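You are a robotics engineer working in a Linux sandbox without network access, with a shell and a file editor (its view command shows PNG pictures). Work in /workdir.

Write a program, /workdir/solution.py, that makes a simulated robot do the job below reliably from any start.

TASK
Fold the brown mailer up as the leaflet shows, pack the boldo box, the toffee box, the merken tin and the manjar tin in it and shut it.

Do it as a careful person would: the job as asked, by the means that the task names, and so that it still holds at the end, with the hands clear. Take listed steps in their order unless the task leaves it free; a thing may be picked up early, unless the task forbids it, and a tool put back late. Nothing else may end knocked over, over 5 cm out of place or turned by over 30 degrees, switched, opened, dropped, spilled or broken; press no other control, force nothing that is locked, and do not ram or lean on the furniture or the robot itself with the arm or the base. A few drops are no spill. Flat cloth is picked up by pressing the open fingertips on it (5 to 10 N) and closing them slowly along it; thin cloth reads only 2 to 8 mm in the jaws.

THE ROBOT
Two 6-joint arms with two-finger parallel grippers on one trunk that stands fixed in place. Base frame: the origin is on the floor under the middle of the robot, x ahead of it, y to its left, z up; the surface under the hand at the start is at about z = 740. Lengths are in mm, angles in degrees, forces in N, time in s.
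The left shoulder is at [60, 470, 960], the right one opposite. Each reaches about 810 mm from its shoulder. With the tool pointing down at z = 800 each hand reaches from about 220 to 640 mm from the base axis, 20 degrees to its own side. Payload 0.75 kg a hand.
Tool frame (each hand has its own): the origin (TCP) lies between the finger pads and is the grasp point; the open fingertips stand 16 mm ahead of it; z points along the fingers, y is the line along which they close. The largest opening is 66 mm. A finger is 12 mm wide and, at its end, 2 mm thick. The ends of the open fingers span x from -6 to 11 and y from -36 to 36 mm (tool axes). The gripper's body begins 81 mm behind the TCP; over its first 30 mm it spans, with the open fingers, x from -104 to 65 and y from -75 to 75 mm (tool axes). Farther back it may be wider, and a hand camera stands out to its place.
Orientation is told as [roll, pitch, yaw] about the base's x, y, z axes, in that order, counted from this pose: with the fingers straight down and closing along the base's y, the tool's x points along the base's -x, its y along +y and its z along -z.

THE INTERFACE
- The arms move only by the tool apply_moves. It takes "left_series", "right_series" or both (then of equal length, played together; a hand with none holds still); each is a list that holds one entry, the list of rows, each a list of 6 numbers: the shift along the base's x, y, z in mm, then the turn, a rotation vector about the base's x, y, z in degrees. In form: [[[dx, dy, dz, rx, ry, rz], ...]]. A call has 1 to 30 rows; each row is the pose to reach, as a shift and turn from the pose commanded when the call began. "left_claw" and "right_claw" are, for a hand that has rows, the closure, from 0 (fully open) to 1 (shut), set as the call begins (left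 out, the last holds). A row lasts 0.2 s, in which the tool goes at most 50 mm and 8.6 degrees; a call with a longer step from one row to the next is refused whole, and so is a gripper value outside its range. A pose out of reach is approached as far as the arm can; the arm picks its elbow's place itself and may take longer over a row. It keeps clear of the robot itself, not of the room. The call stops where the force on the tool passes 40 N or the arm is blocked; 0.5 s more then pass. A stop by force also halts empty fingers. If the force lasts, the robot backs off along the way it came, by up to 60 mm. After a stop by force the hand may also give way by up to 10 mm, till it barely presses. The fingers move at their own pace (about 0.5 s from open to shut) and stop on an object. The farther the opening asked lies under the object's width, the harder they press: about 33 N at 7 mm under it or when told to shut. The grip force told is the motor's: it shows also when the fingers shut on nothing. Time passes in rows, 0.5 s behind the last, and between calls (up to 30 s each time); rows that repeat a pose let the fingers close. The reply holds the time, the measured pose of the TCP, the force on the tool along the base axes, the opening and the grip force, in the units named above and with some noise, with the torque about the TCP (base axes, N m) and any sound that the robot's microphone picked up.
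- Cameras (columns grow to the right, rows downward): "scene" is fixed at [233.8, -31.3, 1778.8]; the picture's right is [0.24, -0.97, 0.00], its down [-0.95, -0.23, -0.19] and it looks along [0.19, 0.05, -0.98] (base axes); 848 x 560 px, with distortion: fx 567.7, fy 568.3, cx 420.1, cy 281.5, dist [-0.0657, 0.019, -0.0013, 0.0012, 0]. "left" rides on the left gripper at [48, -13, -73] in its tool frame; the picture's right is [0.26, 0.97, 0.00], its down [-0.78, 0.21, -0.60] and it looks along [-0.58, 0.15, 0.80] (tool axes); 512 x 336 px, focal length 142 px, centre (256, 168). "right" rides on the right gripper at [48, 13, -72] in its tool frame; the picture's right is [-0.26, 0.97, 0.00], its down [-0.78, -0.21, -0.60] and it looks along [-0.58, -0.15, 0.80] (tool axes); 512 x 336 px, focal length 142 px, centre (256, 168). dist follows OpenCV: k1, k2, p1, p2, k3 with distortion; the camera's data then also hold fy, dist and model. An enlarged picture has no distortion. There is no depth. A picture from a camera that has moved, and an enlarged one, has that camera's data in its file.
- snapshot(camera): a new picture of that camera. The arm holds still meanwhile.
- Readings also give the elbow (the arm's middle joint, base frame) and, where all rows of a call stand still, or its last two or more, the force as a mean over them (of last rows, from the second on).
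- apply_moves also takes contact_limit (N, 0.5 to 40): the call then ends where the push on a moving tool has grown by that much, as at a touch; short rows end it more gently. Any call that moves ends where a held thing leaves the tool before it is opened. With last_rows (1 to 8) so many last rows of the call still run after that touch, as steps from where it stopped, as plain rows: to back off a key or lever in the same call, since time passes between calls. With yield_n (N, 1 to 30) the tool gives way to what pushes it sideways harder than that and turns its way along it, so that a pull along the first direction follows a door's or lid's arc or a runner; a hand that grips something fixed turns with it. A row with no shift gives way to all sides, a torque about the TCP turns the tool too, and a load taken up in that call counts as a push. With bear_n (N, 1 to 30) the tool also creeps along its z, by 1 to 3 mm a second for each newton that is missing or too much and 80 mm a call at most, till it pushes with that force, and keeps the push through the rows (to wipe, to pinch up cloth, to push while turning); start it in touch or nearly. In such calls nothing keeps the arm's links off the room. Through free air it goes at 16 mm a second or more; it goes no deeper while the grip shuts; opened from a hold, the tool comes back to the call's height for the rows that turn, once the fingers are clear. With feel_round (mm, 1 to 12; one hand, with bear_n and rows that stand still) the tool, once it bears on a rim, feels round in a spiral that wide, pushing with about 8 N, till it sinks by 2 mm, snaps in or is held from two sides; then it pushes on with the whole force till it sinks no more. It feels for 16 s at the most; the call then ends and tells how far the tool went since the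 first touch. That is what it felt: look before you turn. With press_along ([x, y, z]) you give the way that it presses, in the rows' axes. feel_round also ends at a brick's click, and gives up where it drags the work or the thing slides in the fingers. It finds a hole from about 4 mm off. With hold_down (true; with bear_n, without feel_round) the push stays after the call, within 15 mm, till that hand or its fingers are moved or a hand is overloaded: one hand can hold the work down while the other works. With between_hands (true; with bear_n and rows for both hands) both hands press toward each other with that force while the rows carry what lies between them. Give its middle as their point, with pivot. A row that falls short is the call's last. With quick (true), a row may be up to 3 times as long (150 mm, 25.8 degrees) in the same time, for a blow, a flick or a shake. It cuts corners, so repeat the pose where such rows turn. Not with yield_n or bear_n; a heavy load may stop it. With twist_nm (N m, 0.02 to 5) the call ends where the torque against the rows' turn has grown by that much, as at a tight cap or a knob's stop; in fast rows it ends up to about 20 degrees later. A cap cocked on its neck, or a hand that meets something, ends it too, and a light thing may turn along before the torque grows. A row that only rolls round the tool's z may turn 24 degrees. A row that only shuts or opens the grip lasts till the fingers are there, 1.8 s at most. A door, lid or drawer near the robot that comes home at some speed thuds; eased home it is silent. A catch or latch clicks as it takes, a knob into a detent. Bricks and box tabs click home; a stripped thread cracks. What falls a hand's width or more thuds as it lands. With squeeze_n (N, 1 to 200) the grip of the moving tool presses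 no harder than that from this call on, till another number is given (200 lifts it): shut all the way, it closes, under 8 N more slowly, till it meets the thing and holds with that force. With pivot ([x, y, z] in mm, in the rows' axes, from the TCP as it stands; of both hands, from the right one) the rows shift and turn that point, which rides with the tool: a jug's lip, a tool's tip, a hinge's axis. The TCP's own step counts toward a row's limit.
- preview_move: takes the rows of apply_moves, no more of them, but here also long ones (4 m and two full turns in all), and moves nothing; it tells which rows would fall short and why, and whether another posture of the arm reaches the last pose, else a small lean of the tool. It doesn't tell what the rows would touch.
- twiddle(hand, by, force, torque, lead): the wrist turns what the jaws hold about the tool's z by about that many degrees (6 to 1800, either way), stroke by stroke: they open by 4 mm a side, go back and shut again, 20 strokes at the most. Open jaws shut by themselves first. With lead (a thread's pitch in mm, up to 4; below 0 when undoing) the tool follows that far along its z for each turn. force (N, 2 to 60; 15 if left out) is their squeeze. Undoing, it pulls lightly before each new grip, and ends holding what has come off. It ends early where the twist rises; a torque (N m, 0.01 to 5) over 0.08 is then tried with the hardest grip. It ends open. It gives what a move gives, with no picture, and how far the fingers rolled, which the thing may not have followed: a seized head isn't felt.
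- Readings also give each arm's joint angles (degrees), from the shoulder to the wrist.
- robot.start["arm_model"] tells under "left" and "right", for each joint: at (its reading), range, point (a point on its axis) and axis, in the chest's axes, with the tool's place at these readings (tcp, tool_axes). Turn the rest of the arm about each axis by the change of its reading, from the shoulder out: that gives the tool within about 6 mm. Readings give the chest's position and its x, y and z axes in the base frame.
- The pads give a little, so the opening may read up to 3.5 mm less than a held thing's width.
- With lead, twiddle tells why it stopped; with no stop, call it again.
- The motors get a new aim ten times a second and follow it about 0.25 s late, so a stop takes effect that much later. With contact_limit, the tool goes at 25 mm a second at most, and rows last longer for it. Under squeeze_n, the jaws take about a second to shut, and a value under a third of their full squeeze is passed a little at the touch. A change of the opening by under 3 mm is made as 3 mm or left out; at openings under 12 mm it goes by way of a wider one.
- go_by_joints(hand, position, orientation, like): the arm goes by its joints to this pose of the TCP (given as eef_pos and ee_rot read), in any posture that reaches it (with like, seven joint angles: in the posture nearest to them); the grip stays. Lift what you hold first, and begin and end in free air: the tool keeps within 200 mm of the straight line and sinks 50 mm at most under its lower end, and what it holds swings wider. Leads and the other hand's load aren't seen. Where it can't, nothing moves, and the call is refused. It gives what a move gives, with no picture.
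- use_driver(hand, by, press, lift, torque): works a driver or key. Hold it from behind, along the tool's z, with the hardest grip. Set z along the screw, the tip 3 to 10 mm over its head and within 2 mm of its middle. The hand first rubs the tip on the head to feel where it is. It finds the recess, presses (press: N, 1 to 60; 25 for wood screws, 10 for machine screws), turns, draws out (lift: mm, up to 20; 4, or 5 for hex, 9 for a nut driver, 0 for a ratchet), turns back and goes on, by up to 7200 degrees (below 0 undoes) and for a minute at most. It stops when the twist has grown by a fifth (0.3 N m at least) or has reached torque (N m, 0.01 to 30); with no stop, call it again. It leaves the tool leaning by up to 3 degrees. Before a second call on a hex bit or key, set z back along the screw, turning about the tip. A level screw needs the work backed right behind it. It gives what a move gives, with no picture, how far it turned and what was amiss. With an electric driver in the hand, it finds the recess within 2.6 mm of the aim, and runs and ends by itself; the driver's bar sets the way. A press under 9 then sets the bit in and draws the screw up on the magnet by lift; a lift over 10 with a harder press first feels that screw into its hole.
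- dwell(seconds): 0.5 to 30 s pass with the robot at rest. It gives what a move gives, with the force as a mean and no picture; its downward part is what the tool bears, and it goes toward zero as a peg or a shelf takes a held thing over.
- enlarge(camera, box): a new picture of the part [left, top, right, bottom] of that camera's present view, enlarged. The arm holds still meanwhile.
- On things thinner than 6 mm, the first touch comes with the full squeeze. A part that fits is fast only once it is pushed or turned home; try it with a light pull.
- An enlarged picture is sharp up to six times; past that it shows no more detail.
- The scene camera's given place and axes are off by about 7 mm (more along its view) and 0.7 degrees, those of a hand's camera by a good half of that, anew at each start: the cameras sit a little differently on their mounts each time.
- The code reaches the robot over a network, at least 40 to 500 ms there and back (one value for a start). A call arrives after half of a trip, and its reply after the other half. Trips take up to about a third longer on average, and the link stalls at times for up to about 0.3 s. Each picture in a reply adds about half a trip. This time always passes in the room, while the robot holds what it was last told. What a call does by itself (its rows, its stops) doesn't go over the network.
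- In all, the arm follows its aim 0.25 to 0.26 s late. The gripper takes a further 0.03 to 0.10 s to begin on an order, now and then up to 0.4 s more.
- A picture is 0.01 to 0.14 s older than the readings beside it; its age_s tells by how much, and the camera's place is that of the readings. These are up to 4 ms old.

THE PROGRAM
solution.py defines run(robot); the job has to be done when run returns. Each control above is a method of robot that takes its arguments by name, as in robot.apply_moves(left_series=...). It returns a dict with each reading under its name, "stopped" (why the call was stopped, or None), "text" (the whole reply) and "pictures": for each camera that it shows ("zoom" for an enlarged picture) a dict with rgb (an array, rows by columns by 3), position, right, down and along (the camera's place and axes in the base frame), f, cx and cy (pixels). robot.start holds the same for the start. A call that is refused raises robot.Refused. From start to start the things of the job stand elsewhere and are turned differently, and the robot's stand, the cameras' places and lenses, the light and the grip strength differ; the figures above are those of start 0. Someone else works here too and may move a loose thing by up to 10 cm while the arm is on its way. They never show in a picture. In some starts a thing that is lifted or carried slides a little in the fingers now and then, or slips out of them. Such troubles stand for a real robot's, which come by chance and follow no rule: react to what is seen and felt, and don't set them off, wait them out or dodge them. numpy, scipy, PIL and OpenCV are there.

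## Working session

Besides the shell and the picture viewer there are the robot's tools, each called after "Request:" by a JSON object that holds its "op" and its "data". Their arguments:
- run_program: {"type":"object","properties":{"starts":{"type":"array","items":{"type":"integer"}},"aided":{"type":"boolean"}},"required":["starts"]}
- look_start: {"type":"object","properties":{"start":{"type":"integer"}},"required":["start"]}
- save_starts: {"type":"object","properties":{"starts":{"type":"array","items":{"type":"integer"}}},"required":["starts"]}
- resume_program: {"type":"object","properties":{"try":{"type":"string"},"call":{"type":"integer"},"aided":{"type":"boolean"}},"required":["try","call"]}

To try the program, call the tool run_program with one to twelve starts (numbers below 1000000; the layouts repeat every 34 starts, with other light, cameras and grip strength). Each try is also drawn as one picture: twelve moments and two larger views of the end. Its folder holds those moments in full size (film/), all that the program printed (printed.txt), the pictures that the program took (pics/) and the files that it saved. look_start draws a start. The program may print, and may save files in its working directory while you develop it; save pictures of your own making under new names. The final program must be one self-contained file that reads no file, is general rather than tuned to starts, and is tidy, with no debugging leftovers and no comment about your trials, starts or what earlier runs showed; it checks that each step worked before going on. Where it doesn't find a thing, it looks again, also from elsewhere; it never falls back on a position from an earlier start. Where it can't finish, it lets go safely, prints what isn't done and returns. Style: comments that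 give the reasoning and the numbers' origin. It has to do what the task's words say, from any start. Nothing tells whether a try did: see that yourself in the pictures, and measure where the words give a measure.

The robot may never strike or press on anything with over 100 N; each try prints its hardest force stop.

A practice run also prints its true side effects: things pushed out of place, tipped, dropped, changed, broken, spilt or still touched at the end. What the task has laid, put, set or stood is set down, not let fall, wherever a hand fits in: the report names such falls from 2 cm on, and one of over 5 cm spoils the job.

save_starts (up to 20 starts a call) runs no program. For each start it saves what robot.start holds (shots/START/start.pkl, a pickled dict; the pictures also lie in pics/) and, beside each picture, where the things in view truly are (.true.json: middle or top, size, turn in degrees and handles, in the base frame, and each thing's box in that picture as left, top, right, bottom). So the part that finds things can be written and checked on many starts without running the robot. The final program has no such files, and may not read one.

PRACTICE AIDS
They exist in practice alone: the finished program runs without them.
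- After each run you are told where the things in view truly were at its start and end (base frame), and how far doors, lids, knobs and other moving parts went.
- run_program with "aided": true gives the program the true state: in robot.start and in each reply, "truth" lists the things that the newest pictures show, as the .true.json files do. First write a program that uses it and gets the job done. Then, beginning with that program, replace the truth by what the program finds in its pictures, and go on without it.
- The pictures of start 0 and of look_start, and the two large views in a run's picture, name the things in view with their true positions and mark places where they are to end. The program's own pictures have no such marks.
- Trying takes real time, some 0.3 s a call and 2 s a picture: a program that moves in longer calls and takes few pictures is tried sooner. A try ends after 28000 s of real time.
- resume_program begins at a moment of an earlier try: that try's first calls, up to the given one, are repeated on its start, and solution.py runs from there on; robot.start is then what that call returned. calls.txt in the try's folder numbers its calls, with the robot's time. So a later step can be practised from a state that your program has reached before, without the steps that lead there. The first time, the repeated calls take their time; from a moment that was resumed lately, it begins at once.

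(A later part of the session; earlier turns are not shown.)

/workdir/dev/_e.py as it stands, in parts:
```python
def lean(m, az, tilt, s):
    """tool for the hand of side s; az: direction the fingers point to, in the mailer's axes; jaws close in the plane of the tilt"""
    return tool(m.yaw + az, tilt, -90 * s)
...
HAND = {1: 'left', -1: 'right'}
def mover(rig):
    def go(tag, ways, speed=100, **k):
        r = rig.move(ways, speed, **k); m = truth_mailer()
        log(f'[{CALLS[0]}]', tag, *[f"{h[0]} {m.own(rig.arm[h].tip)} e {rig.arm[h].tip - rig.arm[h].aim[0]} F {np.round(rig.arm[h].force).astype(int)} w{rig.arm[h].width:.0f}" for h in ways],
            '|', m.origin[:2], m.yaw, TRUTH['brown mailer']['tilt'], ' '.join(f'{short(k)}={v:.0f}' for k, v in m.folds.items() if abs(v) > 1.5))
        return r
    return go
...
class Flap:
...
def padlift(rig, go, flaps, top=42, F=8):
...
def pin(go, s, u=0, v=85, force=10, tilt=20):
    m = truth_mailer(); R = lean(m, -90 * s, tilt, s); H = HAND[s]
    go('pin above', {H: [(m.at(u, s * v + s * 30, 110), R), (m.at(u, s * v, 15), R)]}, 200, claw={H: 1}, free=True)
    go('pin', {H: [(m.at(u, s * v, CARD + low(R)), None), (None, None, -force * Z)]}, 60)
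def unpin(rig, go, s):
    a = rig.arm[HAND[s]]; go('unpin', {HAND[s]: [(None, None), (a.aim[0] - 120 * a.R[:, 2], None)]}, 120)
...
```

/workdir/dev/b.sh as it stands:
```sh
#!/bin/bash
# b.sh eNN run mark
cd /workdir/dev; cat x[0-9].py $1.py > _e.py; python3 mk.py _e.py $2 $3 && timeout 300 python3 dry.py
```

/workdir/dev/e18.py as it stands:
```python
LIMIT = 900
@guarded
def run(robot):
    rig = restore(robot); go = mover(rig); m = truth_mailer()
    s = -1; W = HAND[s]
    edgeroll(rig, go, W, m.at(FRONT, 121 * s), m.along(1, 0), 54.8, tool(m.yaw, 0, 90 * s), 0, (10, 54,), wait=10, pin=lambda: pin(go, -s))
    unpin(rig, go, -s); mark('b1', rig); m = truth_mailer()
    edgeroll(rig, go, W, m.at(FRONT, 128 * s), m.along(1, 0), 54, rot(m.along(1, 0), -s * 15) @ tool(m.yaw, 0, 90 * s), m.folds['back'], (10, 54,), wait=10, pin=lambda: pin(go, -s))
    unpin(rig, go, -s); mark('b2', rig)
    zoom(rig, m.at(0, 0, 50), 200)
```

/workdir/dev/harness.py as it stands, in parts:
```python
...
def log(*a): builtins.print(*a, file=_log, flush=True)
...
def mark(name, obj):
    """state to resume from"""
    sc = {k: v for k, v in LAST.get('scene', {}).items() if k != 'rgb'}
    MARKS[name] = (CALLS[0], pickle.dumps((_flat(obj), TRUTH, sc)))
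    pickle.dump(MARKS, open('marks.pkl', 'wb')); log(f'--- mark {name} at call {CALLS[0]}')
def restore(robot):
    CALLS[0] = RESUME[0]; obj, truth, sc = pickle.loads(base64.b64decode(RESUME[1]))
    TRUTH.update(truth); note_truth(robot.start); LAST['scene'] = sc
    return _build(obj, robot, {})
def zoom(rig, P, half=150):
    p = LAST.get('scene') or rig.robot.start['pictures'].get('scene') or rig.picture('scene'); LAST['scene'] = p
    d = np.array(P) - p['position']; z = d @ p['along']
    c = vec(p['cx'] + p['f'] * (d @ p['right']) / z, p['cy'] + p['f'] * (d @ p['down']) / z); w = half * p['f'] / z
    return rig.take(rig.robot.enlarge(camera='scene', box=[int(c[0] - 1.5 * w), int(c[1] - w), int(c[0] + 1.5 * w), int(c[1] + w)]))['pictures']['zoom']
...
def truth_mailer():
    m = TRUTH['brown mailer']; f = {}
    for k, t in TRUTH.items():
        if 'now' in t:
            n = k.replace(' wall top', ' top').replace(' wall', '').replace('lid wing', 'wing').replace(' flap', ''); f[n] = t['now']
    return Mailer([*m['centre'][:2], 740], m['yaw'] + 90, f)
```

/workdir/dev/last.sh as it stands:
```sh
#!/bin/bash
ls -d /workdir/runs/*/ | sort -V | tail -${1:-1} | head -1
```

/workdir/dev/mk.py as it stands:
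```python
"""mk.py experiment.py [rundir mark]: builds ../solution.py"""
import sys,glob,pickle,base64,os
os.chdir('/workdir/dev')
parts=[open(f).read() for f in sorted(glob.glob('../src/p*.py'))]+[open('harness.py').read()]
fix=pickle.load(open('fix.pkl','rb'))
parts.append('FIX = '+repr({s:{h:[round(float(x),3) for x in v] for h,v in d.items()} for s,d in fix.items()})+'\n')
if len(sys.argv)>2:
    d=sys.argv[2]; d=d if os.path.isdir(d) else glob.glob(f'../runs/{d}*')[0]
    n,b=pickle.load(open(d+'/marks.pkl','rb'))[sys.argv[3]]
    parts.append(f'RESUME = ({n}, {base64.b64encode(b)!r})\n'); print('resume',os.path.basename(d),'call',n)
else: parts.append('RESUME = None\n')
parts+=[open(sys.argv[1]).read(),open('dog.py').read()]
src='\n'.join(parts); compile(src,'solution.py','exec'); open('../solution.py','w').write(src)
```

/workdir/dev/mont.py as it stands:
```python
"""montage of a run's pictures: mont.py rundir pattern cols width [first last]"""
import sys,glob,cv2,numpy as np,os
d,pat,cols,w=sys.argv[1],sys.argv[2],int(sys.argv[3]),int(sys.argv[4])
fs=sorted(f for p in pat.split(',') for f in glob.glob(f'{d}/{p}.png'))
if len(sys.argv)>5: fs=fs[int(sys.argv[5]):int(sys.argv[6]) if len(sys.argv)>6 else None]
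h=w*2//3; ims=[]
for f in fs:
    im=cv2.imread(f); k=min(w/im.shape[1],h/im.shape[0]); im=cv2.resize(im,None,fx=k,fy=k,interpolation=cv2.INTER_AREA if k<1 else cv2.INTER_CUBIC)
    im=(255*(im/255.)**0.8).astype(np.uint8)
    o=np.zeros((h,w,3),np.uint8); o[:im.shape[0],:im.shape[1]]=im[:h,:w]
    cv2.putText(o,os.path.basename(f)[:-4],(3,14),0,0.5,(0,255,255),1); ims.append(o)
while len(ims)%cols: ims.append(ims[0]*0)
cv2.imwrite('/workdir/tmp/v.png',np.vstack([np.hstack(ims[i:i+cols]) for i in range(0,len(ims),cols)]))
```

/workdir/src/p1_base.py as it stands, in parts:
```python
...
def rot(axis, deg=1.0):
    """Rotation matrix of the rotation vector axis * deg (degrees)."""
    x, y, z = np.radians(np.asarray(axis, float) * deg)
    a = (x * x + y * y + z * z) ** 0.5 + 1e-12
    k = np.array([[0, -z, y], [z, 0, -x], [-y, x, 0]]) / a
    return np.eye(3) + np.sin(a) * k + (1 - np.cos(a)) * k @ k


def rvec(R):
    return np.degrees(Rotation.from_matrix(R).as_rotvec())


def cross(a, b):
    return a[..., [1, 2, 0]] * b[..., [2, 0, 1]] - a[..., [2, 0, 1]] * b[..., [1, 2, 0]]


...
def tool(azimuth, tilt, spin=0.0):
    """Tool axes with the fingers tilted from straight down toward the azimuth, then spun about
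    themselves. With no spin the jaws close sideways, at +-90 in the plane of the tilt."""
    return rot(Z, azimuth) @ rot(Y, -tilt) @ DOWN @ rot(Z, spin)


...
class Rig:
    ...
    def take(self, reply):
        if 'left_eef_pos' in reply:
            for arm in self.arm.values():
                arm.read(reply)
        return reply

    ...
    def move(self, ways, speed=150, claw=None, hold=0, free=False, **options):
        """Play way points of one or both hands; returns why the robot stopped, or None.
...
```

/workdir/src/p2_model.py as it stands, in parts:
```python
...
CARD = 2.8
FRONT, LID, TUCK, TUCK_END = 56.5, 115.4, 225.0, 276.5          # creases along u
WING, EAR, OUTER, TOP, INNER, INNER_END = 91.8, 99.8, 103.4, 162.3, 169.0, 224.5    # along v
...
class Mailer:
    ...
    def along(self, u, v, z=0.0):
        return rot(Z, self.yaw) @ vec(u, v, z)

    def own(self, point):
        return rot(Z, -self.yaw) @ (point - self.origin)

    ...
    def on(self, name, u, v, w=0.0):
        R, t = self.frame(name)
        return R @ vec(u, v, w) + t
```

Request:
{"op": "resume_program", "data": {"try": "045_start23", "call": 7, "aided": true}}

```text
start 23: the program ran to its end; ended at 95 s after 34 calls; force stops 0; side effects: none; picture: runs/048_start23/film.png
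truly, at the start (base frame, mm): brown mailer middle [358.0, -11.0, 741.0], turned -96.0 degrees; boldo box middle [606.0, 305.0, 755.0], turned 84.0 degrees; brown mailer inside top [362.0, -12.0, 743.0], turned -96.0 degrees; toffee box middle [384.0, 352.0, 751.0], turned 166.0 degrees; merken tin middle [440.0, -312.0, 755.0], turned -35.0 degrees; manjar tin middle [524.0, -247.0, 755.0], turned -176.0 degrees; brown mailer left inner wall middle [379.0, 186.0, 741.0], turned to 0.0 degrees (shut 90.0, open 0.0); brown mailer right outer wall middle [343.0, -143.0, 741.0], turned to -0.0 degrees (shut 90.0, open 0.0); brown mailer left wall top middle [376.0, 154.0, 741.0], turned to 0.0 degrees (shut 90.0, open 0.0); brown mailer right wall top middle [340.0, -176.0, 741.0], turned to 0.0 degrees (shut 90.0, open 0.0); brown mailer right front ear middle [260.0, -126.0, 741.0], turned to -0.0 degrees (shut 90.0, open 0.0); brown mailer left outer wall middle [372.0, 121.0, 741.0], turned to -0.0 degrees (shut 90.0, open 0.0); brown mailer right inner wall middle [336.0, -208.0, 741.0], turned to 0.0 degrees (shut 90.0, open 0.0); brown mailer right back ear middle [428.0, -145.0, 741.0], turned to 0.0 degrees (shut 90.0, open 0.0); brown mailer left front ear middle [287.0, 122.0, 741.0], turned to -0.0 degrees (shut 90.0, open 0.0); brown mailer left back ear middle [455.0, 104.0, 741.0], turned to 0.0 degrees (shut 90.0, open 0.0)
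truly, at the end (base frame, mm): brown mailer middle [342.0, 15.0, 741.0], turned -101.0 degrees; boldo box middle [606.0, 305.0, 755.0], turned 84.0 degrees; brown mailer inside top [346.0, 15.0, 743.0], turned -101.0 degrees; toffee box middle [384.0, 352.0, 751.0], turned 166.0 degrees; merken tin middle [440.0, -312.0, 755.0], turned -35.0 degrees; manjar tin middle [524.0, -247.0, 755.0], turned -176.0 degrees; brown mailer right outer wall middle [318.0, -115.0, 742.0], turned to 0.0 degrees (shut 90.0, open 0.0); brown mailer right wall top middle [312.0, -148.0, 742.0], turned to 0.7 degrees (shut 90.0, open 0.0); brown mailer right back ear middle [402.0, -123.0, 742.0], turned to 0.0 degrees (shut 90.0, open 0.0); brown mailer right inner wall middle [306.0, -179.0, 742.0], turned to -0.1 degrees (shut 90.0, open 0.0); brown mailer left outer wall middle [367.0, 146.0, 742.0], turned to 0.5 degrees (shut 90.0, open 0.0); brown mailer left wall top middle [373.0, 178.0, 742.0], turned to 0.1 degrees (shut 90.0, open 0.0); brown mailer left inner wall middle [379.0, 210.0, 742.0], turned to -0.0 degrees (shut 90.0, open 0.0); brown mailer right front ear middle [236.0, -92.0, 742.0], turned to 0.0 degrees (shut 90.0, open 0.0); brown mailer left back ear middle [449.0, 122.0, 742.0], turned to 1.1 degrees (shut 90.0, open 0.0); brown mailer left front ear middle [282.0, 154.0, 742.0], turned to 1.1 degrees (shut 90.0, open 0.0)
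truly, parts that move: brown mailer left inner wall turns from 90 (shut) to 0 (open) degrees: 0 at the start, 0 to 0 on the way, -0 at the end; brown mailer right outer wall turns from 90 (shut) to 0 (open) degrees: -0 at the start, -0.1 to -0 on the way, 0 at the end; brown mailer left wall top turns from 90 (shut) to 0 (open) degrees: 0 at the start, 0 to 0.1 on the way, 0.1 at the end; brown mailer right wall top turns from 90 (shut) to 0 (open) degrees: 0 at the start, 0 to 0.7 on the way, 0.7 at the end; brown mailer right front ear turns from 90 (shut) to 0 (open) degrees: -0 at the start, -0 to -0 on the way, 0 at the end; brown mailer left outer wall turns from 90 (shut) to 0 (open) degrees: -0 at the start, -0 to 0.7 on the way, 0.5 at the end; brown mailer right inner wall turns from 90 (shut) to 0 (open) degrees: 0 at the start, -0.1 to 0 on the way, -0.1 at the end; brown mailer right back ear turns from 90 (shut) to 0 (open) degrees: 0 at the start, 0 to 4.4 on the way, 0 at the end
```

```bash
cd /workdir; grep -v -e '\] over' -e '\] above' -e 'pin ' $(dev/last.sh)/log.txt
```

```text
[10] pre r [  84.5 -117.7   10.5] e [0.1 3.4 0.4] F [ 0 -1  3] w61 | [344.  17.] -9.0 0 
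[11] downA r [  83.7 -120.     3.5] e [-0.4  1.   0.7] F [ 4  6 20] w60 | [344.  17.] -9.0 0 
[12] downB r [  82.8 -120.1    3.7] e [-1.2  1.1  0.4] F [11 10  5] w60 | [344.  17.] -9.0 0 
      A 1.0 4.0 B 5.9 3.4
      gap 3.0 r 1.0
[13] level r [  83.  -120.1    2.7] e [-1.   1.1  0.4] F [-8 -8 18] w61 | [344.  17.] -9.0 0 
      gap 0.9 r -0.9
[14] shut r [  83.7 -119.3    2.7] e [-0.9  1.8  0.3] F [-7 -7 16] w56 | [344.  17.] -9.0 0 
      grip 13.8 edge 54.8 (np.float64(1.9329485932153148), np.float64(3.4546780477976426))
[15] roll10 r [  83.6 -119.6    5.5] e [-0.6  0.1 -2.3] F [10 11  4] w45 | [344.  17.] -10.0 0 
      grip 0.2 rot err [-0.   0.6 -0.5]
[16] roll54 r [  73.6 -117.8   22. ] e [-0.3  2.   0.4] F [ 4  7 16] w43 | [344.  17.] -10.0 0 Rbear=4
      grip 0.1 rot err [0.4 0.3 0.2]
[20] back r [  79.9 -117.5   15.5] e [0.  2.1 0.3] F [ 1 -1 -3] w46 | [344.  17.] -10.0 0 Rbear=3
[21] open r [  82.4 -117.3   17.8] e [0.9 2.2 0.4] F [ 0  1 -6] w52 | [344.  17.] -10.0 0 Rbear=3
[22] up r [  48.7 -118.    73.9] e [-1.3  0.1 -1.9] F [ 7 11 -7] w52 | [341.  16.] -11.0 0 
--- mark b1 at call 23
[26] pre r [  84.4 -127.7   11.3] e [-0.   0.3 -0.6] F [-3 -2  4] w61 | [341.  16.] -11.0 0 
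[27] downA r [  83.9 -127.     5.1] e [0.2 1.  0.4] F [ 2  2 21] w60 | [341.  16.] -11.0 0 
[28] downB r [  83.5 -127.4    5.3] e [-0.1  0.7  0.2] F [7 6 7] w61 | [341.  16.] -11.0 0 
      A 0.9 4.0 B 5.7 3.1
      gap 3.1 r 1.0
[29] level r [  83.8 -127.2    4.4] e [0.2 0.8 0.3] F [-10  -8  20] w61 | [341.  16.] -11.0 0 
      gap 0.8 r -1.0
[30] shut r [  82.8 -126.6    4.1] e [-1.4  1.7 -0. ] F [-10  -9  21] w57 | [341.  16.] -11.0 0 
      grip 14.2 edge 54.0 (np.float64(1.5295336222697933), np.float64(3.132210061463622))
[31] roll10 r [  77.3 -126.5    8.9] e [-3.5  2.4 -0.8] F [6 6 5] w45 | [342.  16.] -11.0 0 
      grip 0.0 rot err [-0.   0.8  0. ]
[32] roll54 r [  65.4 -123.9   22.9] e [-4.6  5.3 -0.1] F [-1  3 19] w42 | [342.  16.] -11.0 0 
      grip 0.0 rot err [0.4 0.5 1. ]
[36] back r [  73.1 -123.1   18.1] e [-2.7  5.7  1.4] F [-1  4 -4] w45 | [342.  16.] -11.0 0 
[37] open r [  79.8 -125.8   21.4] e [1.8 2.  2.4] F [ 2  4 -7] w51 | [342.  16.] -11.0 0 
[38] up r [  42.7 -126.9   77.3] e [ 1.3  1.  -0. ] F [ 6  8 -7] w51 | [342.  16.] -11.0 0 
--- mark b2 at call 39
```

```bash
cd /workdir/dev; cat > e20.py <<'E'
LIMIT = 900
@guarded
def run(robot):
    rig = restore(robot); go = mover(rig); m = truth_mailer()
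    s = -1; h = HAND[s]; arm = rig.arm[h]
    R = rot(m.along(0, -1), 5) @ tool(m.yaw, 0, 90 * s)
    def B(): d = arm.R[:, 1] * np.sign(arm.R[:, 1] @ m.along(1, 0)) * arm.width / 2; return m.own(arm.tip - d)
    def at(u, v, z, push=0): return (m.at(u, v, z) + R[:, 1] * np.sign(R[:, 1] @ m.along(1, 0)) * 30, R, -push * Z)
    rig.move({h: [at(55, -121, 60)]}, 200, claw={h: 6 / 66}, free=True)
    for v, us in ((-121, np.arange(55, 64.1, 1)), (-75, np.arange(-61, -50, 1.2))):
        rig.move({h: [at(us[0], v, 12)]}, 100, free=True)
        out = []
        for u in us:
            rig.move({h: [at(u, v, 14), at(u, v, 2.8), at(u, v, 2.8, 14)]}, 60); p = B(); out.append(f'{p[0]:.1f}:{p[2]:.1f}')
            rig.move({h: [at(u, v, 14)]}, 60)
        log(v, *out, truth_mailer().origin)
E
./b.sh e20 045 drag
```

```text
resume 045_start23 call 7
-75 -65.5:-21.8 -64.3:-21.8 -63.1:-21.9 -61.9:-21.9 -60.7:-21.9 -59.5:-21.9 -58.4:-21.9 -57.2:-21.9 -56.0:-21.9 -54.8:-22.0 [344.  17. 740.]

[]
```

Request:
{"op": "resume_program", "data": {"try": "045_start23", "call": 7, "aided": false}}

```text
start 23: the program ran to its end; ended at 86 s after 43 calls; force stops 0; side effects: none; picture: runs/049_start23/film.png
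truly, at the start (base frame, mm): brown mailer middle [358.0, -11.0, 741.0], turned -96.0 degrees; boldo box middle [606.0, 305.0, 755.0], turned 84.0 degrees; brown mailer inside top [362.0, -12.0, 743.0], turned -96.0 degrees; toffee box middle [384.0, 352.0, 751.0], turned 166.0 degrees; merken tin middle [440.0, -312.0, 755.0], turned -35.0 degrees; manjar tin middle [524.0, -247.0, 755.0], turned -176.0 degrees; brown mailer left inner wall middle [379.0, 186.0, 741.0], turned to 0.0 degrees (shut 90.0, open 0.0); brown mailer right outer wall middle [343.0, -143.0, 741.0], turned to -0.0 degrees (shut 90.0, open 0.0); brown mailer left wall top middle [376.0, 154.0, 741.0], turned to 0.0 degrees (shut 90.0, open 0.0); brown mailer right wall top middle [340.0, -176.0, 741.0], turned to 0.0 degrees (shut 90.0, open 0.0); brown mailer right front ear middle [260.0, -126.0, 741.0], turned to -0.0 degrees (shut 90.0, open 0.0); brown mailer left outer wall middle [372.0, 121.0, 741.0], turned to -0.0 degrees (shut 90.0, open 0.0); brown mailer right inner wall middle [336.0, -208.0, 741.0], turned to 0.0 degrees (shut 90.0, open 0.0); brown mailer right back ear middle [428.0, -145.0, 741.0], turned to 0.0 degrees (shut 90.0, open 0.0); brown mailer left front ear middle [287.0, 122.0, 741.0], turned to -0.0 degrees (shut 90.0, open 0.0); brown mailer left back ear middle [455.0, 104.0, 741.0], turned to 0.0 degrees (shut 90.0, open 0.0)
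truly, at the end (base frame, mm): brown mailer middle [338.0, 7.0, 742.0], turned -99.0 degrees; boldo box middle [606.0, 305.0, 755.0], turned 84.0 degrees; brown mailer inside top [342.0, 6.0, 743.0], turned -99.0 degrees; toffee box middle [384.0, 352.0, 751.0], turned 166.0 degrees; merken tin middle [440.0, -312.0, 755.0], turned -35.0 degrees; manjar tin middle [524.0, -247.0, 755.0], turned -176.0 degrees; brown mailer right outer wall middle [317.0, -124.0, 742.0], turned to 0.0 degrees (shut 90.0, open 0.0); brown mailer front wall middle [253.0, 21.0, 742.0], turned to 0.0 degrees (shut 90.0, open 0.0); brown mailer right front ear middle [235.0, -103.0, 742.0], turned to 0.0 degrees (shut 90.0, open 0.0); brown mailer right wall top middle [312.0, -157.0, 742.0], turned to 0.3 degrees (shut 90.0, open 0.0); brown mailer left wall top middle [365.0, 171.0, 742.0], turned to 0.1 degrees (shut 90.0, open 0.0); brown mailer left outer wall middle [359.0, 138.0, 742.0], turned to -0.0 degrees (shut 90.0, open 0.0); brown mailer back wall middle [423.0, -7.0, 742.0], turned to -0.0 degrees (shut 90.0, open 0.0); brown mailer right back ear middle [402.0, -130.0, 742.0], turned to 0.0 degrees (shut 90.0, open 0.0); brown mailer left inner wall middle [370.0, 203.0, 742.0], turned to -0.0 degrees (shut 90.0, open 0.0); brown mailer left back ear middle [442.0, 117.0, 742.0], turned to 0.0 degrees (shut 90.0, open 0.0)
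truly, parts that move: brown mailer left inner wall turns from 90 (shut) to 0 (open) degrees: 0 at the start, 0 to 0 on the way, -0 at the end; brown mailer right outer wall turns from 90 (shut) to 0 (open) degrees: -0 at the start, -0 to -0 on the way, 0 at the end; brown mailer left wall top turns from 90 (shut) to 0 (open) degrees: 0 at the start, 0 to 0.1 on the way, 0.1 at the end; brown mailer right wall top turns from 90 (shut) to 0 (open) degrees: 0 at the start, 0 to 0.3 on the way, 0.3 at the end; brown mailer right front ear turns from 90 (shut) to 0 (open) degrees: -0 at the start, -0 to -0 on the way, 0 at the end; brown mailer left outer wall turns from 90 (shut) to 0 (open) degrees: -0 at the start, -0 to -0 on the way, -0 at the end; brown mailer right inner wall turns from 90 (shut) to 0 (open) degrees: 0 at the start, 0 to 0 on the way, -0 at the end; brown mailer right back ear turns from 90 (shut) to 0 (open) degrees: 0 at the start, -0.1 to 0.1 on the way, 0 at the end
```

```bash
cd /workdir; cat $(dev/last.sh)/log.txt
```

```text
-121 56.0:3.7 56.2:3.6 58.2:3.5 59.7:3.3 60.3:3.7 62.6:3.7 63.5:3.5 63.0:3.6 64.5:3.6 65.3:3.7 [344.  17. 740.]
-75 -59.6:3.3 -60.2:3.4 -59.2:3.2 -57.7:3.2 -56.1:3.2 -53.1:3.5 -52.1:3.5 -52.7:3.3 -52.1:3.3 -49.6:3.5 [344.  17. 740.]
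```

```bash
cd /workdir/dev; cat > x3.py <<'E'
def edgeroll(rig, go, h, P, o, L, R0, th0, tops, S=11, N=24, b=4, wait=0, release=True, pin=None):
    """P: point on the crease at the table; o: outward; L: crease to edge; b: B's place inside the crease"""
    arm = rig.arm[h]; a = cross(o, Z); c, n = np.cos(np.radians(th0)), np.sin(np.radians(th0)); flat = th0 < 5
    edge = L * c + 1.4 * n; w0 = min(66, edge + b + 4 + 8 * n); r0 = -5 if flat else 0; lowx = 7 * abs(R0[2, 0])
    def pose(r, w, push=0, up=0):
        T = rot(a, r); return (P - b * o + (CARD + lowx) * Z + T @ (w / 2 * o + up * Z) + max(-b, 0) * (T @ o - o), T @ R0, -push * Z)
    def tips(): d = arm.R[:, 1] * np.sign(arm.R[:, 1] @ o) * arm.width / 2; return (arm.tip + d)[2] - 740 - lowx, (arm.tip - d)[2] - 740 - lowx
    go('over', {h: [pose(r0, w0, 0, 90)]}, 200, claw={h: 1 - w0 / 66}, squeeze_n=200)
    go('above', {h: [pose(r0, w0, 0, 25 + L * n)]}, 150, free=[h])
    go('pre', {h: [pose(r0, w0, 0, 10)]}, 60, free=[h])
    if flat:
        go('downA', {h: [pose(r0, w0, 0, 2.3), pose(r0, w0, N, 2.3)]}, 40); A1, B1 = tips()
        go('downB', {h: [pose(1, w0, N)]}, 20, hold=1); A2, B2 = tips(); r0 = 1
        log(f'      A {A1:.1f} {A2:.1f} B {B1:.1f} {B2:.1f}')
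        for _ in range(3):
            A, Bz = tips(); gap = A - A1 - (Bz - B2); log(f'      gap {gap:.1f} r {r0:.1f}')
            if abs(gap - 0.7) < 0.3: break
            r0 -= np.degrees((gap - 0.7) / w0); go('level', {h: [pose(r0, w0, N)]}, 20, hold=1)
    else: go('down', {h: [pose(r0, w0), pose(r0, w0, N)]}, 40)
    w = edge + b - 1
    go('shut', {h: [pose(r0, w, N)]}, 40, claw={h: 1 - (w - 14) / 66}, squeeze_n=S, hold=5); log('      grip', LAST['r'][h + '_grip_force'], 'edge', edge, np.array(tips()))
    for r in tops:
        w = arm.width + 1; b = np.clip(edge + b - w, 0, 5) * -1 + b if flat else min(b, max(w - edge, -2))
        if go(f'roll{r}', {h: [pose(x, w, N) for x in np.linspace(r0, r, 5)[1:]]}, 60): break
        r0 = r; log('      grip', LAST['r'][h + '_grip_force'], 'rot err', rvec(arm.R @ arm.aim[1].T))
    if pin: pin()
    if wait: rig.take(rig.robot.dwell(seconds=wait))
    if release:
        back = 0.56 * (th0 + r0) - th0 + 2
        go('back', {h: [pose(x, w, N) for x in np.linspace(r0, back, 5)[1:]] + [pose(back, w, 6)]}, 60)
        w1 = min(66, arm.width + 6)
        go('open', {h: [pose(back, w1, 0, 1)]}, 60, claw={h: 1 - w1 / 66}, hold=3)
        go('up', {h: [pose(back, w1, 0, 70)]}, 100)
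E
sed -i "s/0, (10, 54,), wait=10, pin/0, (10, 54,), b=-5, wait=10, pin/" e18.py; ./b.sh e18 045 drag
```

```text
resume 045_start23 call 7
--- mark b2 at call 39

['open', 'up', 'unpin']
```

Request:
{"op": "resume_program", "data": {"try": "045_start23", "call": 7, "aided": true}}

```text
start 23: the program ran to its end; ended at 95 s after 36 calls; force stops 0; side effects: none; picture: runs/050_start23/film.png
truly, at the start (base frame, mm): brown mailer middle [358.0, -11.0, 741.0], turned -96.0 degrees; boldo box middle [606.0, 305.0, 755.0], turned 84.0 degrees; brown mailer inside top [362.0, -12.0, 743.0], turned -96.0 degrees; toffee box middle [384.0, 352.0, 751.0], turned 166.0 degrees; merken tin middle [440.0, -312.0, 755.0], turned -35.0 degrees; manjar tin middle [524.0, -247.0, 755.0], turned -176.0 degrees; brown mailer left inner wall middle [379.0, 186.0, 741.0], turned to 0.0 degrees (shut 90.0, open 0.0); brown mailer right outer wall middle [343.0, -143.0, 741.0], turned to -0.0 degrees (shut 90.0, open 0.0); brown mailer left wall top middle [376.0, 154.0, 741.0], turned to 0.0 degrees (shut 90.0, open 0.0); brown mailer right wall top middle [340.0, -176.0, 741.0], turned to 0.0 degrees (shut 90.0, open 0.0); brown mailer right front ear middle [260.0, -126.0, 741.0], turned to -0.0 degrees (shut 90.0, open 0.0); brown mailer left outer wall middle [372.0, 121.0, 741.0], turned to -0.0 degrees (shut 90.0, open 0.0); brown mailer right inner wall middle [336.0, -208.0, 741.0], turned to 0.0 degrees (shut 90.0, open 0.0); brown mailer right back ear middle [428.0, -145.0, 741.0], turned to 0.0 degrees (shut 90.0, open 0.0); brown mailer left front ear middle [287.0, 122.0, 741.0], turned to -0.0 degrees (shut 90.0, open 0.0); brown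 mailer left back ear middle [455.0, 104.0, 741.0], turned to 0.0 degrees (shut 90.0, open 0.0)
truly, at the end (base frame, mm): brown mailer middle [344.0, 13.0, 741.0], turned -99.0 degrees; boldo box middle [606.0, 305.0, 755.0], turned 84.0 degrees; brown mailer inside top [348.0, 12.0, 743.0], turned -99.0 degrees; toffee box middle [384.0, 352.0, 751.0], turned 166.0 degrees; merken tin middle [440.0, -312.0, 755.0], turned -35.0 degrees; manjar tin middle [524.0, -247.0, 755.0], turned -176.0 degrees; brown mailer right outer wall middle [323.0, -118.0, 742.0], turned to 0.0 degrees (shut 90.0, open 0.0); brown mailer right back ear middle [408.0, -124.0, 742.0], turned to 0.0 degrees (shut 90.0, open 0.0); brown mailer right wall top middle [318.0, -151.0, 742.0], turned to 0.8 degrees (shut 90.0, open 0.0); brown mailer right inner wall middle [313.0, -183.0, 742.0], turned to -0.0 degrees (shut 90.0, open 0.0); brown mailer left outer wall middle [366.0, 144.0, 742.0], turned to 0.0 degrees (shut 90.0, open 0.0); brown mailer left wall top middle [371.0, 177.0, 742.0], turned to 0.1 degrees (shut 90.0, open 0.0); brown mailer left inner wall middle [376.0, 209.0, 742.0], turned to -0.0 degrees (shut 90.0, open 0.0); brown mailer right front ear middle [241.0, -97.0, 742.0], turned to 0.0 degrees (shut 90.0, open 0.0); brown mailer left back ear middle [448.0, 123.0, 742.0], turned to 0.0 degrees (shut 90.0, open 0.0); brown mailer left front ear middle [281.0, 150.0, 742.0], turned to 0.0 degrees (shut 90.0, open 0.0)
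truly, parts that move: brown mailer left inner wall turns from 90 (shut) to 0 (open) degrees: 0 at the start, 0 to 0 on the way, -0 at the end; brown mailer right outer wall turns from 90 (shut) to 0 (open) degrees: -0 at the start, -0.1 to 0.1 on the way, 0 at the end; brown mailer left wall top turns from 90 (shut) to 0 (open) degrees: 0 at the start, 0 to 0.1 on the way, 0.1 at the end; brown mailer right wall top turns from 90 (shut) to 0 (open) degrees: 0 at the start, 0 to 0.8 on the way, 0.8 at the end; brown mailer right front ear turns from 90 (shut) to 0 (open) degrees: -0 at the start, -0 to -0 on the way, 0 at the end; brown mailer left outer wall turns from 90 (shut) to 0 (open) degrees: -0 at the start, -0 to -0 on the way, 0 at the end; brown mailer right inner wall turns from 90 (shut) to 0 (open) degrees: 0 at the start, 0 to 0 on the way, -0 at the end; brown mailer right back ear turns from 90 (shut) to 0 (open) degrees: 0 at the start, -0.1 to 0.1 on the way, 0 at the end
```

```bash
cd /workdir; grep -v -e '\] over' -e '\] above' -e 'pin ' $(dev/last.sh)/log.txt
```

```text
[10] pre r [  89.3 -118.7    9.7] e [ 0.5  2.3 -0.3] F [1 0 4] w54 | [344.  17.] -9.0 0 
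[11] downA r [  89.1 -120.5    3.2] e [0.7 0.4 0.8] F [-4 -3 25] w53 | [344.  17.] -9.0 0 
[12] downB r [  88.5 -120.9    3.8] e [0.1 0.1 0.5] F [11  8  9] w54 | [344.  17.] -9.0 0 
      A 1.1 4.2 B 5.2 3.4
      gap 3.1 r 1.0
[13] level r [  88.9 -120.8    2.5] e [0.6 0.1 0.6] F [-10 -10  24] w54 | [344.  17.] -9.0 0 
      gap 0.3 r -1.6
[14] level r [  88.6 -120.7    2.6] e [0.3 0.3 0.5] F [10  9  8] w54 | [344.  17.] -9.0 0 
      gap 1.1 r -1.2
[15] level r [  89.1 -120.4    2.7] e [0.8 0.4 0.8] F [ -9 -11  23] w54 | [344.  17.] -9.0 0 
[16] shut r [  87.2 -120.5    2.5] e [1.3 0.3 0.6] F [10  7  9] w50 | [344.  17.] -9.0 0 
      grip 9.5 edge 54.8 [1.7 3.3]
[17] roll10 r [  80.7 -119.7    6.8] e [-3.6  1.2 -1.3] F [ 5  7 10] w37 | [346.  16.] -9.0 0 
      grip 0.0 rot err [ 0.2  0.3 -0. ]
[18] roll54 r [  71.  -118.7   18.2] e [-1.1  0.7 -8. ] F [ 6  9 15] w33 | [345.  15.] -9.0 0 
      grip 0.1 rot err [0.1 0.8 0.2]
[22] back r [  76.1 -116.9   14.4] e [-3.1  1.8 -3.8] F [-1  0 -8] w36 | [345.  14.] -9.0 0 
[23] open r [  80.  -114.9   20.8] e [-0.   3.3  0.7] F [ 0  0 -8] w42 | [345.  14.] -9.0 0 
[24] up r [  41.9 -115.8   77.1] e [-1.5  2.6 -1.4] F [ 6 10 -7] w42 | [345.  14.] -9.0 0 
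--- mark b1 at call 25
[28] pre r [  83.7 -126.2   12.8] e [-0.2  1.8  1. ] F [1 0 4] w62 | [345.  14.] -9.0 0 
[29] downA r [  83.1 -127.7    5. ] e [-0.5  0.4  0.8] F [-1  0 24] w60 | [345.  14.] -9.0 0 
[30] downB r [  82.8 -128.8    5.5] e [-0.9 -0.7  0.3] F [ 8  7 10] w62 | [345.  14.] -9.0 0 
      A 0.9 4.1 B 5.5 3.1
      gap 3.2 r 1.0
[31] level r [  83.1 -128.9    4. ] e [-0.5 -0.8  0.1] F [-8 -8 24] w62 | [345.  14.] -9.0 0 
      gap 0.5 r -1.3
[32] shut r [  83.9 -130.     4.9] e [ 1.6 -2.5  0.9] F [1 1 7] w47 | [344.  14.] -9.0 0 
      grip 3.9 edge 54.00236121302979 [2.6 3.5]
[33] roll10 r [  83.1 -130.4    8.8] e [ 0.5 -2.7 -0.2] F [9 7 9] w42 | [344.  14.] -9.0 0 
      grip 0.1 rot err [-0.   0.4 -1.1]
[34] roll54 r [  71.1 -127.9   22.4] e [-2.7  0.4 -4.7] F [ 4  7 15] w40 | [344.  14.] -9.0 0 
      grip 0.0 rot err [-0.3  0.8  0.3]
[38] back r [  77.6 -127.1   17. ] e [-3.2  1.2 -2.4] F [ 1  4 -6] w43 | [344.  14.] -9.0 0 
[39] open r [  82.8 -127.    22.1] e [0.1 0.8 0.3] F [-1  1 -8] w49 | [344.  14.] -9.0 0 
[40] up r [  46.9 -127.    80.4] e [1.  0.7 0.2] F [ 6  8 -7] w49 | [344.  14.] -9.0 0 
--- mark b2 at call 41
```

```bash
cd /workdir/dev; grep -n "Flap(" e*.py | cut -c1-230; grep -l "padlift" e*.py; cat e11.py | cut -c1-220; grep -h -A12 -e 'above' ../runs/029_start23/log.txt | head -24 | cut -c1-200
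```

```text
e10.py:9:    k = Flap(m.at(-80, EAR * s), out, 51.2, lean(m, -90 * s, 5, s))
e11.py:6:    k = Flap(m.at(-FRONT, 45 * s), m.along(-1, 0), FRONT_END - FRONT, tool(m.yaw, 6, -90 * s))
e6.py:6:    fl = {h: Flap(m.at(182, s * WING), m.along(0, s), 141 - WING, rot(m.along(-s, 0), 3) @ tool(m.yaw, 18)) for h, s in SIDE.items()}
e6.py:14:    k = Flap(m.at(178, s * WING), m.along(0, s), 141 - WING, tool(m.yaw, 5))
e7.py:7:    fl = {h: Flap(m.at(182, s * WING), m.along(0, s), 141 - WING, rot(m.along(-s, 0), 3) @ tool(m.yaw, 15)) for h, s in SIDE.items()}
e10.py
e6.py
e7.py
LIMIT = 300
@guarded
def run(robot):
    rig = restore(robot); go = mover(rig); m = truth_mailer()
    s = -1; W, H = HAND[s], HAND[-s]; arm = rig.arm[W]
    k = Flap(m.at(-FRONT, 45 * s), m.along(-1, 0), FRONT_END - FRONT, tool(m.yaw, 6, -90 * s))
    zoom(rig, m.at(-30, 0, 60), 130)
    log(robot.preview_move(right_series=[[[0,0,10,0,0,0],[10,0,20,0,0,0],[20,0,30,0,0,0],[30,0,40,0,0,0]]])['text'])
    go('x', {W: [k.arc(30, 18)]}); log('\n'.join(l for l in LAST['r']['text'].split('\n') if not l.startswith('truth'))[:1500]); log(list(LAST['r']))
    log(arm.command[0], arm.reading[0])
[4] above l [14.6  0.6 30.5] e [-0.4  0.6  0.5] F [-7  8  6] w0 | [358. -11.] -6.0 0 
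[5] hold l [14.6  2.   3.1] e [-0.2  1.  -1.1] F [ 2  0 20] w0 | [358. -12.] -6.0 0 
[6] over r [-83.1 -43.9 101. ] e [ 0.7  0.1 -2.5] F [ -5 -11   0] w66 | [358. -12.] -6.0 0 
[7] above r [-83.5 -43.   40.9] e [ 0.8  0.9 -2.5] F [0 2 4] w66 | [358. -12.] -6.0 0 
[8] pre r [-82.3 -45.2  13.9] e [ 1.8 -1.4  0.5] F [0 1 5] w66 | [358. -12.] -6.0 0 
[9] touch r [-85.1 -43.8   3.8] e [-0.8  0.3  0.3] F [ 2  4 10] w66 | [358. -12.] -6.0 0 
   at (r 3.8 z 0.4 a 0) 0.0
[10] push r [-82.9 -43.4   4.2] e [-0.6  1.7  0.7] F [-12  10  -4] w66 l [13.6  1.4  3.4] e [-0.2  1.5 -0.8] F [ 8 -2 18] w0 | [359. -11.] -6.0 0 
   at (r 0.7 z 0.5 a 1) 0.1
--- mark edge at call 10
[11] lift0 r [-84.  -42.9   6. ] e [2.  0.8 2.6] F [-1 -3 -1] w66 | [362. -11.] -5.0 0 
   at (r -1.9 z 2.2 a 2) 0.0
[12] lift3 r [-85.3 -43.9   5.9] e [ 0.6 -0.  -0.6] F [ 1  1 -4] w66 | [362. -11.] -5.0 0 
   at (r -0.6 z 2.2 a 2) 0.0
[13] lift6 r [-86.6 -45.5   5.9] e [-0.9 -1.5 -3.6] F [ 3  7 -6] w66 | [362. -11.] -5.0 0 
   at (r 0.6 z 2.5 a 2) 0.0
```

```bash
cd /workdir/dev; cat > x3.py <<'E'
def earlift(rig, go, s, e, top=20):
    m = truth_mailer(); h = HAND[s]
    pin(go, -s, u=70 * e, force=14)
    padlift(rig, go, {h: Flap(m.at(80 * e, EAR * s), m.along(0, s), 51.2, lean(m, -90 * s, 8, s))}, top=top, F=7)
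    go('clear', {h: [(rig.arm[h].aim[0] + 70 * Z, None)]})
def earroll(rig, go, s, e, tau, v, top=54, S=20, N=10, wait=0, pin=None):
    m = truth_mailer(); h = HAND[s]; arm = rig.arm[h]; o = m.along(e, 0); a = cross(o, Z); name = 'back' if e > 0 else 'front'
    R0 = rot(m.along(1, 0), -s * tau) @ tool(m.yaw, 0, 90 * s); H = m.at(e * FRONT, s * v, 1.4)
    ear = f'{h} {name} ear'; p0, p1 = [(m.on(ear, e * u, s * v) - H) @ o for u in (59.5, 111)]
    mid, w0 = (p0 + p1) / 2, min(66, p1 - p0 + 14); z = 1.4 + 7 * abs(R0[2, 0])
    def pose(r, push=0, up=0): T = rot(a, r); return (H + T @ (mid * o + z * Z + up * -R0[:, 2]), T @ R0, -push * Z)
    go('over', {h: [pose(0, 0, 90)]}, 200, claw={h: 1 - w0 / 66}, squeeze_n=200, free=[h])
    go('pre', {h: [pose(0, 0, 10)]}, 80, free=[h])
    go('down', {h: [pose(0, 0, 1)]}, 40)
    go('shut', {h: [pose(0, 0, 1)]}, 40, claw={h: 1 - (p1 - p0 - 14) / 66}, squeeze_n=S, hold=5); log('      grip', LAST['r'][h + '_grip_force'], 'edge', p0, p1)
    r0 = 0
    for r in (10, top):
        if go(f'roll{r}', {h: [pose(x, N) for x in np.linspace(r0, r, 5)]}, 60): break
        r0 = r; log('      grip', LAST['r'][h + '_grip_force'], 'rot err', rvec(arm.R @ arm.aim[1].T))
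    if pin: pin()
    if wait: rig.take(rig.robot.dwell(seconds=wait))
    th0 = m.folds[name]; back = 0.56 * (th0 + r0) - th0 + 2
    go('back', {h: [pose(x, N) for x in np.linspace(r0, back, 5)[1:]] + [pose(back, 3)]}, 60)
    w1 = min(66, arm.width + 7)
    go('open', {h: [pose(back, 0, 1)]}, 60, claw={h: 1 - w1 / 66}, hold=3)
    go('up', {h: [pose(back, 0, 70)]}, 100)
E
cat > e18.py <<'E'
LIMIT = 900
@guarded
def run(robot):
    rig = restore(robot); go = mover(rig); m = truth_mailer()
    s = -1
    earlift(rig, go, s, 1); unpin(rig, go, -s); mark('ear', rig)
    earroll(rig, go, s, 1, 0, 123, wait=10, pin=lambda: pin(go, -s))
    unpin(rig, go, -s); mark('b1', rig)
    earroll(rig, go, s, 1, 15, 126, wait=10, pin=lambda: pin(go, -s))
    unpin(rig, go, -s); mark('b2', rig)
    zoom(rig, m.at(0, 0, 50), 200)
E
./b.sh e18 045 drag
```

```text
resume 045_start23 call 7
--- mark b2 at call 43

['open', 'up', 'unpin']
```

Request:
{"op": "resume_program", "data": {"try": "045_start23", "call": 7, "aided": true}}

```text
start 23: the program ran to its end; ended at 103 s after 38 calls; force stops 0; side effects: none; picture: runs/051_start23/film.png
truly, at the start (base frame, mm): brown mailer middle [358.0, -11.0, 741.0], turned -96.0 degrees; boldo box middle [606.0, 305.0, 755.0], turned 84.0 degrees; brown mailer inside top [362.0, -12.0, 743.0], turned -96.0 degrees; toffee box middle [384.0, 352.0, 751.0], turned 166.0 degrees; merken tin middle [440.0, -312.0, 755.0], turned -35.0 degrees; manjar tin middle [524.0, -247.0, 755.0], turned -176.0 degrees; brown mailer left inner wall middle [379.0, 186.0, 741.0], turned to 0.0 degrees (shut 90.0, open 0.0); brown mailer right outer wall middle [343.0, -143.0, 741.0], turned to -0.0 degrees (shut 90.0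, open 0.0); brown mailer left wall top middle [376.0, 154.0, 741.0], turned to 0.0 degrees (shut 90.0, open 0.0); brown mailer right wall top middle [340.0, -176.0, 741.0], turned to 0.0 degrees (shut 90.0, open 0.0); brown mailer right front ear middle [260.0, -126.0, 741.0], turned to -0.0 degrees (shut 90.0, open 0.0); brown mailer left outer wall middle [372.0, 121.0, 741.0], turned to -0.0 degrees (shut 90.0, open 0.0); brown mailer right inner wall middle [336.0, -208.0, 741.0], turned to 0.0 degrees (shut 90.0, open 0.0); brown mailer right back ear middle [428.0, -145.0, 741.0], turned to 0.0 degrees (shut 90.0, open 0.0); brown mailer left front ear middle [287.0, 122.0, 741.0], turned to -0.0 degrees (shut 90.0, open 0.0); brown mailer left back ear middle [455.0, 104.0, 741.0], turned to 0.0 degrees (shut 90.0, open 0.0)
truly, at the end (base frame, mm): brown mailer middle [321.0, 5.0, 771.0], turned -94.0 degrees; boldo box middle [606.0, 305.0, 755.0], turned 84.0 degrees; brown mailer inside top [326.0, 4.0, 770.0], turned -94.0 degrees; toffee box middle [384.0, 352.0, 751.0], turned 166.0 degrees; merken tin middle [440.0, -312.0, 755.0], turned -35.0 degrees; manjar tin middle [524.0, -247.0, 755.0], turned -176.0 degrees; brown mailer right outer wall middle [311.0, -128.0, 771.0], turned to 0.0 degrees (shut 90.0, open 0.0); brown mailer right wall top middle [309.0, -161.0, 771.0], turned to 1.1 degrees (shut 90.0, open 0.0); brown mailer right inner wall middle [307.0, -193.0, 772.0], turned to 0.4 degrees (shut 90.0, open 0.0); brown mailer right back ear middle [388.0, -126.0, 744.0], turned to -1.0 degrees (shut 90.0, open 0.0); brown mailer left outer wall middle [332.0, 137.0, 771.0], turned to 0.3 degrees (shut 90.0, open 0.0); brown mailer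 left wall top middle [334.0, 170.0, 771.0], turned to 0.1 degrees (shut 90.0, open 0.0); brown mailer right front ear middle [240.0, -114.0, 815.0], turned to 0.3 degrees (shut 90.0, open 0.0); brown mailer left inner wall middle [337.0, 202.0, 772.0], turned to 0.0 degrees (shut 90.0, open 0.0); brown mailer left back ear middle [407.0, 123.0, 745.0], turned to -0.8 degrees (shut 90.0, open 0.0); brown mailer left front ear middle [259.0, 135.0, 815.0], turned to 0.6 degrees (shut 90.0, open 0.0)
truly, parts that move: brown mailer left inner wall turns from 90 (shut) to 0 (open) degrees: 0 at the start, 0 to 0 on the way, 0 at the end; brown mailer right outer wall turns from 90 (shut) to 0 (open) degrees: -0 at the start, -2.9 to 0.6 on the way, 0 at the end; brown mailer left wall top turns from 90 (shut) to 0 (open) degrees: 0 at the start, 0 to 0.1 on the way, 0.1 at the end; brown mailer right wall top turns from 90 (shut) to 0 (open) degrees: 0 at the start, 0 to 1.2 on the way, 1.1 at the end; brown mailer right front ear turns from 90 (shut) to 0 (open) degrees: -0 at the start, -0 to 0.3 on the way, 0.3 at the end; brown mailer left outer wall turns from 90 (shut) to 0 (open) degrees: -0 at the start, -0 to 1 on the way, 0.3 at the end; brown mailer right inner wall turns from 90 (shut) to 0 (open) degrees: 0 at the start, 0 to 0.5 on the way, 0.4 at the end; brown mailer right back ear turns from 90 (shut) to 0 (open) degrees: 0 at the start, -14.1 to 25.7 on the way, -1 at the end
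```

```bash
cd /workdir; grep -v -e '\] over' -e '\] above' -e 'pin ' $(dev/last.sh)/log.txt
```

```text
[11] pre r [  75.8 -120.7   13.3] e [-4.   1.3 -1.3] F [2 2 5] w66 | [344.  17.] -9.0 0 
[12] touch r [  81.2 -121.2    5.6] e [ 1.2 -0.1  1. ] F [ 0  1 12] w66 | [344.  17.] -9.0 0 
   at (r 2.9 z 0.8 a 1)
[13] push r [  82.  -118.9    5.3] e [ 1.9 -0.8  0.7] F [ -8 -14   3] w66 | [344.  17.] -9.0 0 
   at (r 0.5 z 0.7 a 1)
[14] lift r [  82.1 -113.3   27.6] e [ 2.  -1.7 -1.2] F [ 0 -6 -7] w66 | [344.  16.] -9.0 0 Rbear=26
   at (r 0.6 z 22.9 a 26)
[15] off r [  78.8 -126.7   10. ] e [ 1.  -1.1  0.4] F [1 0 4] w66 | [344.  16.] -8.0 0 Rbear=7
[16] clear r [  80.4 -125.2   77.3] e [ 2.8  0.1 -2.3] F [ 1  0 -7] w66 | [344.  16.] -8.0 0 Rbear=7
--- mark ear at call 17
[19] pre r [  86.5 -124.6   10.6] e [ 1.  -1.8 -2.2] F [3 2 4] w66 | [345.  16.] -9.0 0 Rbear=7
[20] down r [  83.5 -123.7    3.6] e [-1.8 -0.4 -0.2] F [-4 -5  6] w66 | [345.  16.] -9.0 0 Rbear=7
[21] shut r [  85.5 -124.4    3.5] e [-1.9 -0.4 -0.3] F [-2 -2  6] w51 | [343.  17.] -9.0 0 Rbear=8
      grip 18.0 edge 3.0000000000000155 54.49999999999989
[22] roll10 r [  85.9 -124.3    5.4] e [-2.2 -1.6 -2.4] F [11 11 -2] w51 | [344.  17.] -10.0 0 b=9 Rbear=3
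      grip 17.3 rot err [-0.   0.6 -0.8]
[23] roll54 r [  75.  -122.4   25.3] e [-1.6 -0.8 -0.2] F [ 1  2 11] w51 | [343.  16.] -10.0 0 b=53
      grip 18.2 rot err [ 0.6  0.  -0.6]
[27] back r [  81.9 -121.9   17.5] e [-1.3 -0.2 -0.4] F [ 3  4 -8] w51 | [344.  16.] -10.0 0 b=53 Rout=-2
[28] open r [  84.2 -122.    20.7] e [ 1.4 -0.8  1.9] F [ 2  3 -9] w58 | [344.  16.] -10.0 1 b=53 Rout=-3
[29] up r [  60.1 -115.5   78.3] e [-1.6  1.6  1.2] F [ 7 11 -7] w58 | [336.  16.] -14.0 0 b=20 Rbear=8
--- mark b1 at call 30
[32] pre r [  81.6 -127.9   16.9] e [-0.2  0.8  2.6] F [-6 -7  4] w62 | [337.  15.] -14.0 0 b=21 Rbear=8
[33] down r [  82.1 -126.4    5.7] e [ 0.1 -0.2  0.2] F [-7 -6  5] w62 | [337.  15.] -14.0 0 b=21 Rbear=8
[34] shut r [  82.  -126.5    5.9] e [-0.   1.7  0.3] F [-5 -4  4] w47 | [337.  17.] -14.0 0 b=21 Rbear=8
      grip 18.6 edge 1.4453462226618738 49.52473818726765
[35] roll10 r [  82.  -125.4    9.2] e [-0.4  0.5  0.2] F [8 7 0] w47 | [338.  16.] -15.0 0 b=30 Rbear=7
      grip 18.4 rot err [ 0.3  0.2 -0.8]
[36] roll54 r [  69.5 -123.8   24.8] e [-0.7  0.8  0.9] F [-1  1 17] w47 | [340.  15.] -16.0 0 b=75 Rbear=5
      grip 18.1 rot err [ 1.  -0.1 -0.3]
   ![40] stopped in row 6 (right hand): the held thing left the tool; the commanded pose is now the measured one
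[40] back r [  77.9 -124.8   20.9] e [0. 0. 0.] F [ 0 -1  1] w36 | [315.   9.] -6.0 0 b=75 Lbear=-13 Lwing=-17 Rbear=-14
[41] open r [  76.5 -125.8   15. ] e [-1.2  2.5 -0.2] F [-1 -2 -4] w43 | [316.   8.] -5.0 0 b=75 Lbear=-9 Lwing=-9 Rbear=-3
[42] up r [  52.3 -139.    73.7] e [ 0.6  1.7 -2.8] F [ 6  8 -7] w43 | [316.   8.] -6.0 0 b=57 Lbear=-8 Lwing=-4 Rbear=-2
--- mark b2 at call 43
```

```bash
cd /workdir; d=$(dev/last.sh); sed -n '23,30p;36,43p' $d/calls.txt | cut -c1-20 | tr '\n' ';'; grep 'pin' $d/log.txt | cut -c1-170; python3 dev/mont.py $d 'film/*' 3 600 4 10
```

```text
23 44.8 s apply_move;24 46.7 s apply_move;25 48.1 s apply_move;26 59.0 s dwell;27 61.1 s apply_move;28 62.8 s apply_move;29 64.4 s apply_move;30 66.7 s apply_move;36 79.7 s apply_move;37 81.4 s apply_move;38 82.8 s apply_move;39 93.7 s dwell;40 96.3 s apply_move;41 98.1 s apply_move;42 99.8 s apply_move;43 101.9 s apply_mov;[8] pin above l [72.3 86.2 15. ] e [ 2.4  0.9 -0. ] F [-10   8   3] w0 | [344.  17.] -9.0 0 
[9] pin l [70.1 85.5  2.5] e [ 0.2  0.5 -1. ] F [-5  4 17] w0 | [344.  17.] -9.0 0 
[17] unpin l [ 69.7 126.7 114.3] e [ 0.4  0.3 -2.2] F [ 1 -1 -8] w0 | [345.  16.] -9.0 0 Rbear=7
[24] pin above l [-4.6 84.2 12.5] e [-4.7 -0.  -2.5] F [-7  7  4] w0 | [343.  16.] -10.0 0 b=53
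[25] pin l [-1.6 85.3  2.8] e [-1.5  0.6 -0.7] F [-1 -1 14] w0 | [343.  16.] -10.0 0 b=53
[30] unpin l [ -0.8 128.7 116.8] e [1.7 0.3 0.5] F [ 0  0 -7] w0 | [337.  15.] -14.0 0 b=21 Rbear=8
[37] pin above l [18.5 90.8 27.5] e [19.4  0.5 12.5] F [-2  5 13] w0 | [340.  15.] -16.0 0 b=75 Lwing=-3 Rbear=5
[38] pin l [27.6 91.1 23.5] e [25.8 -0.8 20. ] F [ 5  5 34] w0 | [339.  15.] -15.0 0 b=75 Lwing=-5 Rbear=5
[43] unpin l [ 45.8 142.  105.5] e [-10.8  -3.3 -10.8] F [ 6 -5 -7] w0 | [321.   5.] -4.0 31 b=57 Lwing=-4
```

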